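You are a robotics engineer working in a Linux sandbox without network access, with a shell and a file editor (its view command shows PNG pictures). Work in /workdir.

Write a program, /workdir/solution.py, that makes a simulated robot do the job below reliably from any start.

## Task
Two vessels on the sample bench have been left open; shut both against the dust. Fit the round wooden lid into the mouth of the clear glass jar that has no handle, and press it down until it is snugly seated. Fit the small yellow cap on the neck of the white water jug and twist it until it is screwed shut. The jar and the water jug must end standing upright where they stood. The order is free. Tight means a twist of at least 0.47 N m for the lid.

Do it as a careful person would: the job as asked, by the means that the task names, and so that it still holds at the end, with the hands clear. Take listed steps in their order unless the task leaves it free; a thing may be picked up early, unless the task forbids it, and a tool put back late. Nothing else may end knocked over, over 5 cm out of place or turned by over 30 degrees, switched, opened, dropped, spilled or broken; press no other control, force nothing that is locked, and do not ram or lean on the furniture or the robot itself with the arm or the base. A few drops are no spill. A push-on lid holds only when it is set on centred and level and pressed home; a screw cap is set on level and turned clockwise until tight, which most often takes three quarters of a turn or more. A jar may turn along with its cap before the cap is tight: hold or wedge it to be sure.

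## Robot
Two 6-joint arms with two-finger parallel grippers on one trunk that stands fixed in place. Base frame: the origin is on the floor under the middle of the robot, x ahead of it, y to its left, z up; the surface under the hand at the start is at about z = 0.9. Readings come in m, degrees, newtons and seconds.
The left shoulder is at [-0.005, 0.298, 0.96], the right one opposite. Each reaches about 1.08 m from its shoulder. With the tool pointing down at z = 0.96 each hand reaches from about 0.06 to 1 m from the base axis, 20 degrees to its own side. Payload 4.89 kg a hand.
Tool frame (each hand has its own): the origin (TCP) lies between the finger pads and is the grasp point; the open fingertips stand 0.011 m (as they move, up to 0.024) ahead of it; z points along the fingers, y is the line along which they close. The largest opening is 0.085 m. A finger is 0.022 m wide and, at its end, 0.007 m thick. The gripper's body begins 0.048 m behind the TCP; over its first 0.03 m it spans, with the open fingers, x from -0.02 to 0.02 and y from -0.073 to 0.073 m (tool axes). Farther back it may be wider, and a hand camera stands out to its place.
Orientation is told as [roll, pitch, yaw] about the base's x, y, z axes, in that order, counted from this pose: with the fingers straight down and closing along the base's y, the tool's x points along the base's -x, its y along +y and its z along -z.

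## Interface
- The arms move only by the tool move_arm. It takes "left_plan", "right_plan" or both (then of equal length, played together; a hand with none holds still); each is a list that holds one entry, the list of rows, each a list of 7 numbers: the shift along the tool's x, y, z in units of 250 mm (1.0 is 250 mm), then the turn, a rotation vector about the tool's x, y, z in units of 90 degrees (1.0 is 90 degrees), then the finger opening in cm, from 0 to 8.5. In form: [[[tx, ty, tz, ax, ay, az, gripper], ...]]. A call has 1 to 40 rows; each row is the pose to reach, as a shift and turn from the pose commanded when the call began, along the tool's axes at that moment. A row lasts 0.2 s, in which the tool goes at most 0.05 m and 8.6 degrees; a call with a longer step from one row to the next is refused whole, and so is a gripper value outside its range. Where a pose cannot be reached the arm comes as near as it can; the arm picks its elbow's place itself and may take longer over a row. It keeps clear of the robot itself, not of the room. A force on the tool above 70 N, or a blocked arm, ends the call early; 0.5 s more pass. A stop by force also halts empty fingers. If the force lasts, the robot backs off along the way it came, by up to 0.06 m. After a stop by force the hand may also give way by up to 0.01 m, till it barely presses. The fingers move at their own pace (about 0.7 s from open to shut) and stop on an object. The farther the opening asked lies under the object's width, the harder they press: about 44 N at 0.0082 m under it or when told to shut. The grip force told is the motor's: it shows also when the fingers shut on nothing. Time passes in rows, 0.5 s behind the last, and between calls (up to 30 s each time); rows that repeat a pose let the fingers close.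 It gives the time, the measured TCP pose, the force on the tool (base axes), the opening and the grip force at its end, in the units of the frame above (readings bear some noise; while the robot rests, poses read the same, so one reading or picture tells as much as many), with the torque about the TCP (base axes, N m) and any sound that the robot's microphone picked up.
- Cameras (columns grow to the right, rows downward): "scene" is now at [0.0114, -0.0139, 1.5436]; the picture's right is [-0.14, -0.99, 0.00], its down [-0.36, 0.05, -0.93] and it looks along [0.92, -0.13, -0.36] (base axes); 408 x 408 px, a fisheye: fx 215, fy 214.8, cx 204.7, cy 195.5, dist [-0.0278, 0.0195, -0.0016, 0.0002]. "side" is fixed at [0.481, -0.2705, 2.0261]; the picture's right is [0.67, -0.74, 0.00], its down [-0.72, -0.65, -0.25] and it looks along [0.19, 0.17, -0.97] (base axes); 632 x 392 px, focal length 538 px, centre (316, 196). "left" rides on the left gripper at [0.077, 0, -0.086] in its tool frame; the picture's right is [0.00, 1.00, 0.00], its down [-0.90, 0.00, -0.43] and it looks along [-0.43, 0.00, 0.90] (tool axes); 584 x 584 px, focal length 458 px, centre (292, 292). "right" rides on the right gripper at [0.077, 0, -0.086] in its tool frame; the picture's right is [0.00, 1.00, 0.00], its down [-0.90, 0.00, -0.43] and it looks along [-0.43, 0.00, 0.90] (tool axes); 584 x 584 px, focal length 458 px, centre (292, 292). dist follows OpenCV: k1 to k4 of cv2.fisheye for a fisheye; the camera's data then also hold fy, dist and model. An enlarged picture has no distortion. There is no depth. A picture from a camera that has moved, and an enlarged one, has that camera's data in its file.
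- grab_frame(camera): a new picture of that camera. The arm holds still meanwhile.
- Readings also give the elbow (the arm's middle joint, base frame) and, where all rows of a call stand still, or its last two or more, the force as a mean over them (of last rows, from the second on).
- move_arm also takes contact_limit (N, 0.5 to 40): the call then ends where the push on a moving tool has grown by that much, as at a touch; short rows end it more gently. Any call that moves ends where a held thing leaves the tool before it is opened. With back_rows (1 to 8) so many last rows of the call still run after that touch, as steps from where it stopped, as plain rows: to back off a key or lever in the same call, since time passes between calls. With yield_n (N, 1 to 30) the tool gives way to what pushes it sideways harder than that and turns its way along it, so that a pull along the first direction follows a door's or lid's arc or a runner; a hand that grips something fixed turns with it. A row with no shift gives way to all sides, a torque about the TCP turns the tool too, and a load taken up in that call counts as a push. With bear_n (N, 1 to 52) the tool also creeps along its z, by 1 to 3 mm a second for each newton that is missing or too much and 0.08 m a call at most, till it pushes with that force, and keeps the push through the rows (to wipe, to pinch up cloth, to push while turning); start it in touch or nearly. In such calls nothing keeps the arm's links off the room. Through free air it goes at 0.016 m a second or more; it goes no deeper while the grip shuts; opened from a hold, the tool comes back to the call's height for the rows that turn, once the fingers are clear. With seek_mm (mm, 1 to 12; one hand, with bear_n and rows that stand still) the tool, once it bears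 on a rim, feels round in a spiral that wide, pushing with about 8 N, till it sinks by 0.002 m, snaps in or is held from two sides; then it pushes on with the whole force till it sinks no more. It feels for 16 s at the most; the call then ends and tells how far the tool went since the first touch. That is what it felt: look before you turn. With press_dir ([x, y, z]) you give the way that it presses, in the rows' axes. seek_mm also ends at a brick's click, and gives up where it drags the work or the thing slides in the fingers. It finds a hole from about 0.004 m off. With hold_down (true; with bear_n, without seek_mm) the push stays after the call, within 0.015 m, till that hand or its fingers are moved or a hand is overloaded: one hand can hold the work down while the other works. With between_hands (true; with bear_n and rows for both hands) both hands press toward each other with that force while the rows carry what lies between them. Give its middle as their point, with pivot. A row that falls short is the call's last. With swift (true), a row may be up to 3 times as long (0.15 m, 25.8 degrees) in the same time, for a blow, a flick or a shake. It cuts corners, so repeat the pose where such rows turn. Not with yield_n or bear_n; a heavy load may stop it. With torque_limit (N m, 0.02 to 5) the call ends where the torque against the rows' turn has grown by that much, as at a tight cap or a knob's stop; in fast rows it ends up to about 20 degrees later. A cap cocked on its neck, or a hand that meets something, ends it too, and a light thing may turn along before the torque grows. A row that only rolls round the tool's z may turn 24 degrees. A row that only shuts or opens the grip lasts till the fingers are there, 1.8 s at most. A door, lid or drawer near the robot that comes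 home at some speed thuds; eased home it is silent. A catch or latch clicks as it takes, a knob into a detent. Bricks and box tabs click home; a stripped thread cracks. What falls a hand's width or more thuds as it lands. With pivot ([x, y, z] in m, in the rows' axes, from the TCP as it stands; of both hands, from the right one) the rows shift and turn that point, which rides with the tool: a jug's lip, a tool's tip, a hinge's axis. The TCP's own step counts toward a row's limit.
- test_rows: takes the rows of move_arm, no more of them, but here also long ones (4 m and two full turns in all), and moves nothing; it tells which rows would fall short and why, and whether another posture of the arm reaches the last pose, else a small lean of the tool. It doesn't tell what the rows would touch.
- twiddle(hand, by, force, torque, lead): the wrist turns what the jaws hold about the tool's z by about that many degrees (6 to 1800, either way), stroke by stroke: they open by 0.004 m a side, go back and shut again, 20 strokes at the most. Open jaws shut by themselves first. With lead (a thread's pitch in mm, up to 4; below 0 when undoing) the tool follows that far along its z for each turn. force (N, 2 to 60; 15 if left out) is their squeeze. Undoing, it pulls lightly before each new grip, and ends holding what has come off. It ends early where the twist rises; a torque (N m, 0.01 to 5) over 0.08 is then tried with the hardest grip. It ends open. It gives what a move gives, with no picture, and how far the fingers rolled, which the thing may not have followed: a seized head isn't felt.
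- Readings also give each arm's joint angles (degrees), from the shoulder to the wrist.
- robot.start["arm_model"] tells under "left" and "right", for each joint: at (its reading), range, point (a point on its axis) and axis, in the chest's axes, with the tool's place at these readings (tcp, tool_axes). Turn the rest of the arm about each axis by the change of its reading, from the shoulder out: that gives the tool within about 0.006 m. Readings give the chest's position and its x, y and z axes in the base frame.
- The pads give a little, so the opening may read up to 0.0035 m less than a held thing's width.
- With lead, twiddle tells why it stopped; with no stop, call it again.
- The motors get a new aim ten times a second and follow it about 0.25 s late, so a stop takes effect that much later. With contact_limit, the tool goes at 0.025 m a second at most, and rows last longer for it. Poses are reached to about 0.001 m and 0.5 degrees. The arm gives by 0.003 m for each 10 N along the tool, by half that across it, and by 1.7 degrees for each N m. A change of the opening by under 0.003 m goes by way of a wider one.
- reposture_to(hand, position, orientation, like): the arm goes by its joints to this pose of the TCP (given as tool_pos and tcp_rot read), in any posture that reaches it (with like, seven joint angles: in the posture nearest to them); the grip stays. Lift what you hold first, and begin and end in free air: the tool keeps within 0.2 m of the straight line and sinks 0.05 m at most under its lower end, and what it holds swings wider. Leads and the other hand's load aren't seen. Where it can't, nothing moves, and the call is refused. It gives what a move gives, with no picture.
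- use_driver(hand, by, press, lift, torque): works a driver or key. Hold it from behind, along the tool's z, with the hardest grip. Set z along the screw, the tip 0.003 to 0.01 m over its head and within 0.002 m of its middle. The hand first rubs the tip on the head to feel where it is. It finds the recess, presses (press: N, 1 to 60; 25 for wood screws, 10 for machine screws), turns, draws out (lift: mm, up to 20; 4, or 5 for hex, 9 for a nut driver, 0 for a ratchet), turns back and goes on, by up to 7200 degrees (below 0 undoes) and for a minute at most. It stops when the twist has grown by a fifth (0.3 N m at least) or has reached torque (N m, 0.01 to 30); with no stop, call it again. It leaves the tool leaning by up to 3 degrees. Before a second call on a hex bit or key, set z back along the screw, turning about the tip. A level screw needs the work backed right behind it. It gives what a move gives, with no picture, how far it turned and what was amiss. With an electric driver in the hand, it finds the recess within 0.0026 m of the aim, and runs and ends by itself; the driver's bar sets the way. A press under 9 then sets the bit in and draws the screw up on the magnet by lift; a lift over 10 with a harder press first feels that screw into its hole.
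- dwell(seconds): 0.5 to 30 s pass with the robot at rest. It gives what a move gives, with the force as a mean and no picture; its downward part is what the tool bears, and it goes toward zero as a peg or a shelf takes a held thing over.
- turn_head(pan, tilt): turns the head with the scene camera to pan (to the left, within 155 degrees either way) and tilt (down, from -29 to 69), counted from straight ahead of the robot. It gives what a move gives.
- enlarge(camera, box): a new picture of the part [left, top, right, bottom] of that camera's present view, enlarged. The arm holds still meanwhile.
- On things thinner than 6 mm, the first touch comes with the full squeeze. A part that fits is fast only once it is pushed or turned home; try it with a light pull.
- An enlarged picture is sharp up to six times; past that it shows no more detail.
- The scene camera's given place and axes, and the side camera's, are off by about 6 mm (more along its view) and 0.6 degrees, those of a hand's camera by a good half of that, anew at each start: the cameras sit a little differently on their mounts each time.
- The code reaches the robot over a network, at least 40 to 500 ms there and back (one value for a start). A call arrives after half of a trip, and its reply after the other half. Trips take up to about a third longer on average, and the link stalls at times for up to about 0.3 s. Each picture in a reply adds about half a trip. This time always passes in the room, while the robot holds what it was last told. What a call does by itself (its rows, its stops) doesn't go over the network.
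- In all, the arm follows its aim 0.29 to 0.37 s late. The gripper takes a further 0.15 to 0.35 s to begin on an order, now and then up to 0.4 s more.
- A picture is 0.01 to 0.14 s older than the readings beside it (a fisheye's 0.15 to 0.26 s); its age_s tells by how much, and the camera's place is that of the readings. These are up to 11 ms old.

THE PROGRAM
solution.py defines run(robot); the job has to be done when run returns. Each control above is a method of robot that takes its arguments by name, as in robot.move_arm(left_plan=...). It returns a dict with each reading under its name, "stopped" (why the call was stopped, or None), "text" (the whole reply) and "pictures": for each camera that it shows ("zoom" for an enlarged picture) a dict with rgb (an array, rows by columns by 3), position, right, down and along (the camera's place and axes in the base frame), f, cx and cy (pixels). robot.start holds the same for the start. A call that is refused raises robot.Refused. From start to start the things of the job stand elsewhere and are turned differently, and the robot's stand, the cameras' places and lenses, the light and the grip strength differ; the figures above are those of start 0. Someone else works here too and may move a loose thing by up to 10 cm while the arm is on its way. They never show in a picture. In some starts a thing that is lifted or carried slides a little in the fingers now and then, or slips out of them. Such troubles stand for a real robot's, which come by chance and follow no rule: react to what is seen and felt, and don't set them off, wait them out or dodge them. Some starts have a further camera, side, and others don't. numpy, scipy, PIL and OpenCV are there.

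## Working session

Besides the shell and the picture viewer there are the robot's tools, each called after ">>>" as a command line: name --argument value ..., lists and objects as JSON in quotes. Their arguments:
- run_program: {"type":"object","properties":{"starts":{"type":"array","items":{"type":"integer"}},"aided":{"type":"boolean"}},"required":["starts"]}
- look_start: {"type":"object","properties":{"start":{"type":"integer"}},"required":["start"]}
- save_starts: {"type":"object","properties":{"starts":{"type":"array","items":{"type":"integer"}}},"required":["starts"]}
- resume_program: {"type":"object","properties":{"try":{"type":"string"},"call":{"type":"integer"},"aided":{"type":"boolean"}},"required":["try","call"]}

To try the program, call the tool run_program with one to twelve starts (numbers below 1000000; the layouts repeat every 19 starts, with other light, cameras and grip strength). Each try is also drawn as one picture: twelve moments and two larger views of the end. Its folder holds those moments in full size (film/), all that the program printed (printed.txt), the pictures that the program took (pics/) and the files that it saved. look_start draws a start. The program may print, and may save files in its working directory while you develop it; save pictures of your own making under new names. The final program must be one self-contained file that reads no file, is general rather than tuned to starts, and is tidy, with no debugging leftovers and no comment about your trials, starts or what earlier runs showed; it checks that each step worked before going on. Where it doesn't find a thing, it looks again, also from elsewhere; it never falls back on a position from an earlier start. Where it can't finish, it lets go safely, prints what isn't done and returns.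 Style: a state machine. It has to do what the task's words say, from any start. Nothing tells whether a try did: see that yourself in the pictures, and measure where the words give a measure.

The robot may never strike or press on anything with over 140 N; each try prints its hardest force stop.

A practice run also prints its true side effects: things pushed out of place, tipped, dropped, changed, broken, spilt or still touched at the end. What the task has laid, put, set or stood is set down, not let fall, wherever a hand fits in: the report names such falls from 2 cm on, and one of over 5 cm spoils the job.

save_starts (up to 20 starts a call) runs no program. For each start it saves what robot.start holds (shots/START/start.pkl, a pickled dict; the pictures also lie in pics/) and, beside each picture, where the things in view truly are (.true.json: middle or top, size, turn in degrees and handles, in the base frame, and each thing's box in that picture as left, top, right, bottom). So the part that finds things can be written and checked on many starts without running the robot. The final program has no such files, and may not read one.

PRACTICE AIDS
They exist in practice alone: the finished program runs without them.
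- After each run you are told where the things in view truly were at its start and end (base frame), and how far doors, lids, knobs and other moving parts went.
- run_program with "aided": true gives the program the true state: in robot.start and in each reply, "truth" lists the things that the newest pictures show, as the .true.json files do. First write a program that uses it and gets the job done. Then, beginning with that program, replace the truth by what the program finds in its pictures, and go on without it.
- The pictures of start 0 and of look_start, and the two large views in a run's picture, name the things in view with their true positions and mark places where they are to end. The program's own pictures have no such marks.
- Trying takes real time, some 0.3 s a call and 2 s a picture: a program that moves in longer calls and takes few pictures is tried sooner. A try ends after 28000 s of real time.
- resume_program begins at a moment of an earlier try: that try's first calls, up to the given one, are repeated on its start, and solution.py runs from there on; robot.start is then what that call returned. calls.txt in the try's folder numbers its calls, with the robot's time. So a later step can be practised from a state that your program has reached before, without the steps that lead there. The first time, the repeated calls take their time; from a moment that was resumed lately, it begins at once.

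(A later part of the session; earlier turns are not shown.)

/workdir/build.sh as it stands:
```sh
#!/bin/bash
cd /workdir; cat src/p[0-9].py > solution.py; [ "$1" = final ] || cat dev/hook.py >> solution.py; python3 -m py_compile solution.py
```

```bash
cd /workdir && wc -l src/*.py dev/hook.py build.sh && cat src/p0.py src/p1.py
```

```text
  158 src/p0.py
  159 src/p1.py
  174 src/p2.py
  120 src/p3.py
  456 src/p4.py
   64 dev/hook.py
    2 build.sh
 1133 total
"""Shuts the glass jar with its wooden lid, and the water jug with its screw cap.

The lid is wider than a gripper opens, so both hands carry it between their fingertips. The cap is run down in
the right hand's grip and then tightened with the fingertips pressed on its top, which also pins the jug.
Lengths are in metres, angles in degrees and forces in newtons, in the base frame unless said otherwise.
"""
import itertools

import cv2
import numpy as np
from scipy import ndimage
from scipy.optimize import least_squares
from scipy.spatial.transform import Rotation

HANDS = ("left", "right")
SIDE = {"left": 1, "right": -1}
UP = np.array([0.0, 0.0, 1.0])
OPEN, SHUT = 0.085, 0.0
FINGER_HALF_WIDTH = 0.011

BENCH = 0.9
TRAVEL_HEIGHT = BENCH + 0.27
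JAR_RADIUS, JAR_TOP = 0.05, BENCH + 0.164
LID_RADIUS, LID_HEIGHT, PLUG_HEIGHT = 0.05, 0.025, 0.0085
MOUTH_RADIUS, MOUTH_TOP, NECK_TOP = 0.021, BENCH + 0.186, BENCH + 0.198
CAP_RADIUS, CAP_HEIGHT = 0.024, 0.022
LID_SEAT = JAR_TOP - PLUG_HEIGHT
CAP_SEAT = BENCH + 0.182


class Trouble(Exception):
    """A step did not work out."""


# ---------------------------------------------------------------- geometry

def heading(angle):
    return np.array([np.cos(np.radians(angle)), np.sin(np.radians(angle)), 0.0])


def at(place, z):
    return np.array([place[0], place[1], z])


def apart(a, b):
    """The level distance between two places."""
    return np.hypot(a[0] - b[0], a[1] - b[1])


def box(xs, ys, zs):
    return np.array(list(itertools.product(xs, ys, zs)), float)


def drum(place, radius, foot, top):
    """Points round the foot and the top of an upright cylinder."""
    return np.array([at(place, z) + radius * heading(a) for z in (foot, top) for a in range(0, 360, 20)])


def fingertip(opening):
    """How far the fingertips stand ahead of the TCP."""
    return np.sqrt(0.05715**2 - (opening / 2 - 0.005) ** 2) - 0.0321


class Pose:
    """A hand's place, its roll, pitch and yaw, and its opening."""

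    def __init__(self, place, angles, opening):
        self.place, self.angles, self.opening = np.array(place, float), np.array(angles, float), opening
        self.axes = Rotation.from_euler("xyz", self.angles, degrees=True).as_matrix() * [-1, 1, -1]

    @staticmethod
    def putting(local, point, yaw, lean, opening):
        """The pose that puts a point of the tool on a point of the room; the fingers lean towards the yaw."""
        turned = Pose(point, (0, -lean, yaw), opening)
        return turned.shifted(-turned.axes @ local)

    def point(self, local):
        return self.place + np.asarray(local) @ self.axes.T

    def local(self, point):
        return (point - self.place) @ self.axes

    def shifted(self, shift):
        return Pose(self.place + shift, self.angles, self.opening)

    def raised(self, z):
        return self.shifted(max(z - self.place[2], 0) * UP)

    def opened(self, opening):
        return Pose(self.place, self.angles, opening)

    def turned(self, pivot, turn):
        """Turned by roll, pitch and yaw about a point of the tool."""
        turned = Pose(self.place, self.angles + turn, self.opening)
        return turned.shifted(self.point(pivot) - turned.point(pivot))

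    def towards(self, other, share):
        return Pose(self.place + share * (other.place - self.place),
                    self.angles + share * (other.angles - self.angles), other.opening)


class Arm:
    """An arm's joints for a pose of its hand: whether it reaches, and the room that it takes up."""

    UPPER, FORE, LONGEST = 0.425, 0.392, 0.808

    def __init__(self, hand, pose):
        self.pose = pose
        wrist = pose.point((0, 0, -0.242))
        offset = wrist - self.shoulder(hand)
        swing = self.bearing(hand, wrist) + SIDE[hand] * np.degrees(np.arcsin(min(0.134 / np.hypot(*offset[:2]), 1)))
        ahead, across = heading(swing), heading(swing + 90)
        back = np.cross(across, pose.axes[:, 2])
        knuckle = wrist + 0.1 * back / np.linalg.norm(back)
        end = knuckle + SIDE[hand] * 0.127 * across
        out, up = (end - self.shoulder(hand)) @ ahead, end[2] - self.shoulder(hand)[2]
        length = np.hypot(out, up)
        bend = np.arccos(np.clip((self.UPPER**2 + length**2 - self.FORE**2) / (2 * self.UPPER * length), -1, 1))
        rise = np.arctan2(up, out) + bend
        elbow = self.shoulder(hand) + self.UPPER * (np.cos(rise) * ahead + np.sin(rise) * UP)
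        self.links = (elbow, end, knuckle, wrist, pose.point((0, 0, -0.11)))
        self.reaches = length < self.LONGEST and out > 0.15 and abs(pose.angles[2] - swing) < 168

    @staticmethod
    def shoulder(hand):
        return np.array([0.06, 0.42 * SIDE[hand], 0.96])

    @staticmethod
    def bearing(hand, place):
        """The heading from the shoulder to a place."""
        offset = place[:2] - Arm.shoulder(hand)[:2]
        return np.degrees(np.arctan2(offset[1], offset[0]))

    def hand_points(self):
        """Points on the surface of the fingers, the gripper and its camera."""
        tip, half = fingertip(self.pose.opening), self.pose.opening / 2
        levels = ((tip, 0.011, half + 0.008), (tip - 0.012, 0.011, half + 0.01), (tip - 0.025, 0.014, half + 0.018),
                  (tip - 0.04, 0.018, half + 0.03), (-0.048, 0.02, max(half + 0.031, 0.06)), (-0.075, 0.02, 0.068))
        points = [box((-x, x), np.linspace(-y, y, 7), (z,)) for z, x, y in levels]
        points.append(box((-0.055, -0.03, 0.03, 0.055, 0.075, 0.097), (-0.022, 0, 0.022), (-0.078, -0.112)))
        return self.pose.point(np.vstack(points))

    def spheres(self):
        """Centres and radii of spheres that stand for the hand and the forearm."""
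        links = np.vstack([np.linspace(a, b, 6) for a, b in zip(self.links, self.links[1:])])
        points = self.hand_points()
        return np.vstack([points, links]), np.append(np.zeros(len(points)), np.full(len(links), 0.042))


def gap_between(poses):
    """The least distance between the two arms."""
    (a, a_radii), (b, b_radii) = (Arm(hand, poses[hand]).spheres() for hand in HANDS)
    return (np.linalg.norm(a[:, None] - b, axis=2) - a_radii[:, None] - b_radii).min()


def within_reach(poses):
    return all(Arm(hand, pose).reaches for hand, pose in poses.items())


# ---------------------------------------------------------------- pictures

class Camera:
    """A hand's camera: its lens, and its place and axes in the tool's frame."""

    def __init__(self, picture, pose):
        self.place = (picture["position"] - pose.place) @ pose.axes
        self.axes = Rotation.from_matrix([picture[k] for k in ("right", "down", "along")]).as_matrix() @ pose.axes
        self.focal = picture["f"]
        self.middle = np.array([picture["cx"], picture["cy"]]) - 0.5
        self.error = np.zeros(6)

    def mount(self):
        """Place and axes, put right by the mount's error (a shift and a turn in the camera's axes)."""
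        return self.place + self.error[:3] @ self.axes, Rotation.from_rotvec(self.error[3:]).as_matrix() @ self.axes


class View:
    """A hand camera's picture, as colours relative to the bench's wood."""

    def __init__(self, camera, pose, rgb):
        self.camera, self.pose = camera, pose
        log = np.log(cv2.GaussianBlur(rgb.astype(np.float32), (0, 0), 0.8) + 6)
        self.light = log.mean(axis=2)
        self.warm = log[..., 0] - log[..., 2]
        self.red = log[..., 0] - log[..., 1]
        self.open = np.ones(self.light.shape, np.float32)
        self.hide_fingers()
        woody = (self.warm > 0.18) & (self.warm < 0.62) & (self.light > 4.2) & (self.open > 0)
        for channel in (self.light, self.warm, self.red):
            channel -= np.median(channel[woody]) if woody.any() else 0.0

    @property
    def place(self):
        return self.pose.point(self.camera.mount()[0])

    @property
    def axes(self):
        return self.camera.mount()[1] @ self.pose.axes.T

    def project(self, points):
        seen = (points - self.place) @ self.axes.T
        return seen[..., :2] / np.maximum(seen[..., 2:], 1e-3) * self.camera.focal + self.camera.middle

    def on_bench(self, pixels):
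        """Where the pixels' rays meet the bench."""
        rays = np.column_stack([(pixels - self.camera.middle) / self.camera.focal, np.ones(len(pixels))]) @ self.axes
        return self.place + rays * (BENCH - self.place[2]) / np.minimum(rays[:, 2:], -1e-3)

    def hide(self, points):
        """Leaves out the part of the picture that a body with these corners covers."""
        hull = cv2.convexHull(np.clip(self.project(points), -1e4, 1e4).astype(np.int32))
        cv2.fillConvexPoly(self.open, hull, 0)
        cv2.polylines(self.open, [hull], True, 0, 14)

    def hide_fingers(self):
        tip, half = fingertip(self.pose.opening), self.pose.opening / 2
        parts = [box((-0.02, 0.02), (-0.04, 0.04), (-0.06, -0.048))]
        for side in (-1, 1):
            parts.append(box((-0.011, 0.011), (side * half, side * (half + 0.008)), (tip - 0.04, tip)))
            parts.append(np.vstack([box((-0.015, 0.015), (side * half, side * (half + 0.012)), (tip - 0.025,)),
                                    box((-0.02, 0.02), (side * half, side * (half + 0.022)), (tip - 0.046,)),
                                    box((-0.02, 0.02), (side * 0.005, side * 0.07), (-0.07,))]))
        for corners in parts:
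            self.hide(self.pose.point(corners))

    def shade(self):
        """Rises where a thing's glass lies over the bench."""
        return -self.light

    def lid_colour(self):
        return np.clip(self.warm / 0.3, 0, 1) * (self.warm < 0.75) * (abs(self.red - 0.2 * self.warm) < 0.07)

    def yellow(self):
        return np.clip((self.warm - 3 * self.red - 0.1) / 0.4, 0, 1) * (self.red > -0.25) * (self.light > -1.3)

    def white(self):
        return np.clip(-self.warm / 0.2, 0, 1) * (self.warm > -0.55) * (self.red > -0.25) * (self.light > -1.3)

    def hollow(self):
        """Rises inside the jug's mouth, which is darker than its plastic and greyer than the bench."""
        return -self.light - self.warm

    def wood(self):
        """1 where the bare bench shows, also through glass."""
        warm, red = (cv2.GaussianBlur(c, (0, 0), 1.5) for c in (self.warm, self.red))
        mask = (warm > -0.15) & (warm < 0.17) & (abs(red - 0.3 * warm) < 0.05) & (self.light > -1.1)
        mask = cv2.morphologyEx(mask.astype(np.uint8), cv2.MORPH_OPEN, np.ones((5, 5), np.uint8))
        return mask * self.open


def sample(image, pixels):
    """The image's values at the pixels, 0 outside of it."""
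    flat = np.clip(pixels, -1e4, 1e4).astype(np.float32).reshape(-1, 2)
    rows = np.resize(flat, (len(flat) // 1024 + 1, 1024, 2))
    return cv2.remap(image, rows, None, cv2.INTER_LINEAR).ravel()[:len(flat)].reshape(pixels.shape[:-1])


def bench_grid(step):
    """Points on the bench within the arms' reach."""
    xs, ys = np.meshgrid(np.arange(0.26, 1.06, step), np.arange(-0.66, 0.6, step), indexing="ij")
    return np.dstack([xs, ys, np.full(xs.shape, BENCH)])


def grain_matches(views):
    """Pixels of two views that show the same speck of the bench's grain."""
    step, half, slack = 0.001, 14, 14
    grid = bench_grid(step)
    maps = []
    for view in views:
        pixels = view.project(grid)
        light = sample(view.light, pixels)
        usable = (sample(view.wood(), pixels) > 0.5) & (np.linalg.norm(grid - view.place, axis=2) < 0.68)
        usable = cv2.blur(usable.astype(np.float32), (2 * half + 9,) * 2) > 0.97
        usable[:half + slack], usable[-half - slack:] = False, False
        usable[:, :half + slack], usable[:, -half - slack:] = False, False
        maps.append((cv2.GaussianBlur(light, (0, 0), 1.0) - cv2.GaussianBlur(light, (0, 0), 5.0), usable))
    matches = []
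    for i, j in itertools.combinations(range(len(views)), 2):
        (first, usable_first), (second, usable_second) = maps[i], maps[j]
        specks = cv2.goodFeaturesToTrack(first, 70, 0.01, 18, mask=np.uint8(usable_first & usable_second), blockSize=9)
        found = []
        for col, row in () if specks is None else specks[:, 0].astype(int):
            patch = first[row - half:row + half + 1, col - half:col + half + 1]
            wide = half + slack
            likeness = cv2.matchTemplate(second[row - wide:row + wide + 1, col - wide:col + wide + 1],
                                         patch, cv2.TM_CCOEFF_NORMED)
            r, c = np.unravel_index(likeness.argmax(), likeness.shape)
            if likeness[r, c] > 0.7 and 0 < min(r, c) and max(r, c) < 2 * slack:
                shift = [r + vertex(*likeness[r - 1:r + 2, c]) - slack, c + vertex(*likeness[r, c - 1:c + 2]) - slack, 0]
                found.append((grid[row, col], grid[row, col] + step * np.array(shift)))
        if found:
            found = np.array(found)
            matches.append((views[i], views[i].project(found[:, 0]), views[j], views[j].project(found[:, 1])))
    return matches


def vertex(before, peak, after):
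    """The offset of a sampled peak from its middle sample."""
    return 0.5 * (before - after) / np.minimum(before - 2 * peak + after, -1e-9)


def calibrate(cameras, views):
    """Finds each camera's mounting error, such that all views agree on the bench's grain."""
    matches = grain_matches(views)
    spread = np.array([0.003] * 3 + [0.006] * 3)

    def misfit(scaled):
        for camera, error in zip(cameras, scaled.reshape(-1, 6)):
            camera.error = error * spread
        gaps = [(a.on_bench(in_a) - b.on_bench(in_b))[:, :2].ravel() for a, in_a, b, in_b in matches]
        return np.concatenate([gap / 0.001 for gap in gaps] + [scaled])

    scaled = np.zeros(6 * len(cameras))
    for loss in ("soft_l1", "cauchy"):
        scaled = least_squares(misfit, scaled, loss=loss).x
    misfit(scaled)
```

```bash
cd /workdir && cat src/p2.py src/p3.py
```

```text
# ---------------------------------------------------------------- finding things

class Round:
    """An upright round thing: its radius at the foot and at the top, and the colour that sets it off."""

    def __init__(self, radii, heights, colour, contrast):
        self.radii, self.heights, self.colour, self.contrast = radii, heights, colour, contrast

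    def outline(self, view, places, count):
        """Points of the silhouette at each place, the level directions out of it, and which of them count."""
        (r0, r1), (z0, z1) = self.radii, self.heights
        towards = view.place[:2] - places
        facing = np.arctan2(towards[:, 1], towards[:, 0])[:, None]
        widened = r0 + (r1 - r0) * (view.place[2] - z0) / (z1 - z0)
        grazing = np.arccos(np.minimum(widened / (np.linalg.norm(towards, axis=1) + 1e-9), 1))[:, None]
        around = np.linspace(-np.pi, np.pi, count, endpoint=False)[None]
        rises = np.linspace(0.05, 0.95, int(count * (z1 - z0) / (2 * np.pi * r1)))[None]
        ones = np.ones_like(grazing)
        angle = facing + np.hstack([around * ones, grazing + 0 * rises, -grazing + 0 * rises])
        rise = np.hstack([abs(around) >= grazing, rises * ones, rises * ones])
        counts = np.hstack([around * ones < 9, (grazing > 0.3) & (rises > 0), (grazing > 0.3) & (rises > 0)])
        outward = np.dstack([np.cos(angle), np.sin(angle), 0 * angle])
        points = outward * (r0 + (r1 - r0) * rise)[..., None]
        points[..., :2] += places[:, None]
        points[..., 2] = z0 + (z1 - z0) * rise
        return points, outward, counts

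    def evidence(self, views, places, margin):
        """For each place, how plainly the views show this thing's silhouette there (1 at best)."""
        total, weight = np.zeros(len(places)), np.zeros(len(places))
        for view in views:
            points, outward, counts = self.outline(view, places, 24)
            colour = cv2.GaussianBlur(self.colour(view).astype(np.float32), (0, 0), 1.2)
            inner, outer = view.project(points - margin * outward), view.project(points + margin * outward)
            counts = counts & (sample(view.open, inner) * sample(view.open, outer) > 0.9)
            step = np.clip((sample(colour, inner) - sample(colour, outer)) / self.contrast, -1, 1)
            total += (step * counts).mean(axis=1)
            weight += counts.mean(axis=1)
        return total / (weight + 0.1 * len(views))

    def peaks(self, views, margin, near=None, reach=0.0):
        """The likeliest places, best first, on the whole bench or within reach of near."""
        grid = bench_grid(1.25 * min(margin, 0.008))[..., :2]
        inside = np.linalg.norm(grid - near[:2], axis=2) <= reach if near is not None else np.ones(grid.shape[:2], bool)
        evidence = np.full(inside.shape, -1.0)
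        evidence[inside] = self.evidence(views, grid[inside], margin)
        tops = inside & (evidence == ndimage.maximum_filter(evidence, 5))
        return grid[tops][np.argsort(-evidence[tops])[:12]]

    def search(self, views, near=None, reach=0.0):
        """The likeliest place and its evidence."""
        places = self.peaks(views, 0.004, near, reach)
        around = box(range(-3, 4), range(-3, 4), (0,))[:, :2]
        for step, margin in ((0.002, 0.002), (0.0007, 0.0015)):
            trials = places[:, None] + step * around
            evidence = self.evidence(views, trials.reshape(-1, 2), margin).reshape(len(places), -1)
            places = trials[np.arange(len(places)), evidence.argmax(axis=1)]
        return places[evidence.max(axis=1).argmax()], evidence.max()

    def refine(self, views, place):
        """The place at which the silhouette lies best on the edges in the views."""
        place = np.array(place[:2], float)
        colours = [self.colour(view).astype(np.float32) for view in views]
        for span in (0.004, 0.0025):
            offsets = np.linspace(-span, span, 21)
            rows, shifts = [], []
            for view, colour in zip(views, colours):
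                points, outward, counts = (a[0] for a in self.outline(view, place[None], 120))
                pixels = view.project(points[:, None] + offsets[:, None] * outward[:, None])
                fall = -np.gradient(ndimage.uniform_filter1d(sample(colour, pixels), 3, axis=0), axis=1)
                peak = fall[:, 1:-1].argmax(axis=1) + 1
                index = np.arange(len(peak))
                before, most, after = (fall[index, peak + k] for k in (-1, 0, 1))
                good = (counts & (sample(view.open, pixels).min(axis=1) > 0.9) & (most >= np.maximum(before, after))
                        & (most > 0.05 * self.contrast))
                shifts.append((offsets[peak] + vertex(before, most, after) * span / 10)[good])
                rows.append(np.column_stack([outward[:, :2], np.ones(len(peak))])[good])
            rows, shifts = np.vstack(rows), np.concatenate(shifts)
            fit = least_squares(lambda p: np.append(rows @ p - shifts * 1000, p * [0.3, 0.3, 1]), np.zeros(3),
                                loss="cauchy", f_scale=0.6)
            place += fit.x[:2] / 1000
        return place


class Mouth(Round):
    """The water jug's open mouth: a level ring on top of white plastic."""

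    def outline(self, view, places, count):
        outward = np.array([heading(a) for a in np.linspace(0, 360, count, endpoint=False)]) * np.ones((len(places), 1, 1))
        points = outward * self.radii[1] + np.column_stack([places, np.full(len(places), self.heights[1])])[:, None]
        return points, outward, np.ones(points.shape[:2], bool)

    def evidence(self, views, places, margin):
        plastic, weight = np.zeros(len(places)), np.full(len(places), 1e-6)
        for view in views:
            pixels = view.project(self.outline(view, places, 8)[0] - 0.025 * UP)
            plastic += sample(view.white() * view.open, pixels).sum(axis=1)
            weight += sample(view.open, pixels).sum(axis=1)
        return super().evidence(views, places, margin) * np.minimum(1.5 * plastic / weight, 1)


def lid_at(foot):
    return Round((LID_RADIUS,) * 2, (foot + PLUG_HEIGHT, foot + LID_HEIGHT), View.lid_colour, 0.6)


def cap_at(foot):
    return Round((CAP_RADIUS,) * 2, (foot, foot + CAP_HEIGHT), View.yellow, 0.6)


JAR = Round((JAR_RADIUS - 0.001,) * 2, (BENCH, JAR_TOP), View.shade, 0.08)
MEASURING_JUG = Round((0.0505, 0.0585), (BENCH, BENCH + 0.144), View.shade, 0.08)
JUG = Round((0.055, 0.04), (BENCH + 0.02, BENCH + 0.16), View.white, 0.6)
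MOUTH = Mouth((MOUTH_RADIUS,) * 2, (MOUTH_TOP,) * 2, View.hollow, 0.15)


class Room:
    """Where the things of the job stand, and how near a hand would come to them and to the other clutter."""

    STEP = 0.008
    BULK = {"jar": ((0.051, LID_SEAT + LID_HEIGHT),), "measuring jug": ((0.06, BENCH + 0.145),),
            "jug": ((0.071, BENCH + 0.17), (0.026, CAP_SEAT + CAP_HEIGHT)),
            "lid": ((LID_RADIUS, BENCH + LID_HEIGHT),), "cap": ((CAP_RADIUS, BENCH + CAP_HEIGHT),)}

    def __init__(self, views, places):
        """Clutter may stand wherever no view sees the bare bench past it."""
        self.places = places
        grid = bench_grid(self.STEP)
        self.origin = grid[0, 0] + self.STEP / 2 * UP
        cells = grid[:, :, None] + np.arange(self.STEP / 2, 0.3, self.STEP)[:, None] * UP
        bare, seen = np.zeros(cells.shape[:3]), np.zeros(cells.shape[:3])
        for view in views:
            pixels = view.project(cells)
            bare += sample(cv2.morphologyEx(view.wood(), cv2.MORPH_CLOSE, np.ones((9, 9))), pixels)
            seen += sample(view.open, pixels)
        plain = ndimage.binary_opening(bare[..., 0] > np.maximum(0.75 * seen[..., 0], 0.5), np.ones((5, 5)))
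        labels = ndimage.label(plain)[0]
        largest = labels == np.bincount(labels[plain], minlength=1).argmax()
        self.bench = cv2.fillConvexPoly(np.zeros(plain.shape, np.uint8), cv2.convexHull(np.argwhere(largest)[:, ::-1]), 1)
        cluttered = ndimage.binary_erosion(self.bench, iterations=2)
        for name, place in places.items():
            cluttered &= np.linalg.norm(grid[..., :2] - place, axis=2) > self.BULK[name][0][0] + 0.012
        filled = np.cumprod(bare < 0.15 * seen + 0.4, axis=2) * cluttered[..., None] > 0
        self.to_any = (ndimage.distance_transform_edt(~filled) - 0.5) * self.STEP
        filled[..., int(0.1 / self.STEP):] = False
        self.to_low = (ndimage.distance_transform_edt(~filled) - 0.5) * self.STEP

    def look_up(self, field, points):
        return ndimage.map_coordinates(field, ((points - self.origin) / self.STEP).T[:field.ndim], order=1, mode="nearest")

    def clearance(self, points, radii=0.0, but=()):
        """The distance to what surely stands there, and to what may: tall clutter, and the measuring jug's handle."""
        def to_cylinder(place, radius, top):
            out, above = np.linalg.norm(points[:, :2] - place, axis=1) - radius, points[:, 2] - top
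            return np.where(np.maximum(out, above) > 0, np.hypot(np.maximum(out, 0), np.maximum(above, 0)),
                            np.maximum(out, above))

        sure, maybe = [self.look_up(self.to_low, points)], [self.look_up(self.to_any, points)]
        for name, place in self.places.items():
            if name not in but:
                sure += [to_cylinder(place, *size) for size in self.BULK[name]]
        if "measuring jug" in self.places:
            maybe.append(to_cylinder(self.places["measuring jug"], 0.105, BENCH + 0.13))
        return (np.array(sure) - radii).min(), (np.array(maybe) - radii).min()

    def ease(self, poses, but=()):
        """How freely the hands fit at these poses: below 0 they do not, and at 1 they have ample room."""
        if not within_reach(poses):
            return -1.0
        sure, maybe = np.min([self.clearance(*Arm(hand, pose).spheres(), but) for hand, pose in poses.items()], axis=0)
        if len(poses) == 2:
            sure = min(sure, gap_between(poses))
        return min(sure - 0.004, 0.02) / 0.02 * (0.85 + 0.15 * np.clip(maybe / 0.02, -1, 1))


# ---------------------------------------------------------------- moving

class Arms:
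    """Moves the hands through poses in the base frame, and takes their pictures."""

    GIVE = np.array([0.0003, 0.0003, 0.0005])
    ROWS_A_CALL = 24

    def __init__(self, robot):
        self.robot, self.readings = robot, robot.start
        self.aim = {hand: self.pose(hand).opened(OPEN) for hand in HANDS}
        self.cameras = {hand: Camera(robot.start["pictures"][hand], self.pose(hand)) for hand in HANDS}

    def pose(self, hand):
        roll, pitch, yaw = self.readings[hand + "_tcp_rot"]
        middle = -25 * SIDE[hand]
        angles = (roll, pitch, (yaw - middle + 180) % 360 - 180 + middle)
        return Pose(self.readings[hand + "_tool_pos"], angles, self.readings[hand + "_width"])

    def force(self, hand):
        return np.array(self.readings[hand + "_contact_force"])

    def torque(self, hand, pivot):
        """The torque on the hand about a point of the tool."""
        return self.readings[hand + "_ft_torque"] - np.cross(self.pose(hand).axes @ pivot, self.force(hand))

    def look(self, hand, reply=None):
        reply = reply or self.robot.grab_frame(camera=hand)
        view = View(self.cameras[hand], self.pose(hand), reply["pictures"][hand]["rgb"])
        other = HANDS[hand == "left"]
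        points = Arm(other, self.pose(other)).hand_points()
        if ((points - view.place) @ view.axes[2]).min() > 0.02:
            view.hide(points)
        return view

    def move(self, *stations, step=0.04, turn=7.0, rest=0, **options):
        """Goes straight from station to station (each a pose by hand); tells whether the way was cut short."""
        rows, last = [], {hand: self.aim[hand] for hand in stations[0]}
        for station in stations:
            count = int(np.ceil(max(max(np.linalg.norm(pose.place - last[hand].place) / step,
                                        abs(pose.angles - last[hand].angles).sum() / turn, 1)
                                    for hand, pose in station.items())))
            rows += [{hand: last[hand].towards(pose, k / count) for hand, pose in station.items()}
                     for k in range(1, count + 1)]
            last = station
        calls = [rows[k:k + self.ROWS_A_CALL] for k in range(0, len(rows), self.ROWS_A_CALL)]
        calls[-1] += [last] * rest
        for call in calls:
            plans = {hand + "_plan": [[self.row(self.aim[hand], row[hand]) for row in call]] for hand in last}
            self.readings = self.robot.move_arm(**plans, **options)
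            self.aim.update(call[-1])
            if self.readings["stopped"] or not all(self.arrived(hand) for hand in last):
                for hand in last:
                    self.aim[hand] = self.pose(hand).shifted(-self.force(hand) * self.GIVE).opened(call[-1][hand].opening)
                return True
        for hand in last:
            if np.linalg.norm(self.force(hand)) < 2:
                self.aim[hand] = self.pose(hand).towards(self.aim[hand], 0.5)
        return False

    @staticmethod
    def row(start, pose):
        turn = Rotation.from_matrix(start.axes.T @ pose.axes).as_rotvec(degrees=True)
        return [float(value) for value in (*start.local(pose.place) / 0.25, *turn / 90, pose.opening * 100)]

    def arrived(self, hand):
        pose, aim, load = self.pose(hand), self.aim[hand], np.linalg.norm(self.force(hand))
        return (np.linalg.norm(pose.place - aim.place) < 0.008 + 0.001 * load
                and abs(pose.angles - aim.angles).max() < 2.5 + 0.2 * load)

    def go(self, *stations, **options):
        if self.move(*stations, **options):
            raise Trouble("a hand was stopped on its way")

    def touch(self, station, limit=3.0):
        """Feels its way to the station; tells whether it met something."""
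        return self.move(station, step=0.0015, contact_limit=limit)

    def rise(self, hands, z=TRAVEL_HEIGHT):
        """Straight up, or as near to that as the arm reaches; a stop for a thing left behind is passed over."""
        for _ in range(3):
            station = {hand: self.aim[hand].raised(z) for hand in hands if self.aim[hand].place[2] < z - 0.005}
            for hand in station:
                for _ in range(15):
                    if not Arm(hand, station[hand]).reaches:
                        station[hand] = station[hand].shifted(-0.01 * heading(Arm.bearing(hand, station[hand].place)))
            if not station or not self.move(station, step=0.03):
                return
        raise Trouble("a hand could not be raised")

    def travel(self, station, **options):
        """Goes to a station over the things on the bench, by a way that is in reach and keeps the arms apart."""
        self.rise(station)
        start = {hand: self.aim[hand] for hand in station}
        turned = {hand: Pose(start[hand].place, pose.angles, pose.opening) for hand, pose in station.items()}
        shifted = {hand: Pose(pose.place, start[hand].angles, pose.opening) for hand, pose in station.items()}
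        drawn_in = {hand: Pose((0.42, 0.24 * SIDE[hand], TRAVEL_HEIGHT + 0.04), pose.angles, pose.opening)
                    for hand, pose in shifted.items()}
        spun = {hand: Pose(drawn_in[hand].place, pose.angles, pose.opening) for hand, pose in station.items()}
        for way in ([station], [turned, station], [shifted, station], [drawn_in, spun, station]):
            passed = [{hand: a[hand].towards(b[hand], share) for hand in station}
                      for a, b in zip([start] + way, way) for share in np.linspace(0.1, 1, 10)]
            if all(within_reach(poses) and gap_between({**self.aim, **poses}) > 0.015 for poses in passed):
                break
        self.go(*way, **options)

    def bear(self, hand, pivot, force, turn=0.0, roll=0.0, **options):
        """Works towards a plumb push of this force, while turning clockwise about a point of the tool."""
        shift = np.clip((self.force(hand) - force * UP) * self.GIVE, -0.012, 0.012)
        count = int(abs(turn) / 5) + 1
        stations = [{hand: self.aim[hand].turned(pivot, share * np.array([roll, 0, -turn])).shifted(share * shift)}
                    for share in np.arange(1, count + 1) / count]
        return self.move(*stations, step=0.004, turn=5.5, rest=3, **options)

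    def unload(self, hand, pivot):
        for _ in range(6):
            if self.force(hand)[2] > 3:
                self.bear(hand, pivot, max(self.force(hand)[2] - 20, 0))
```

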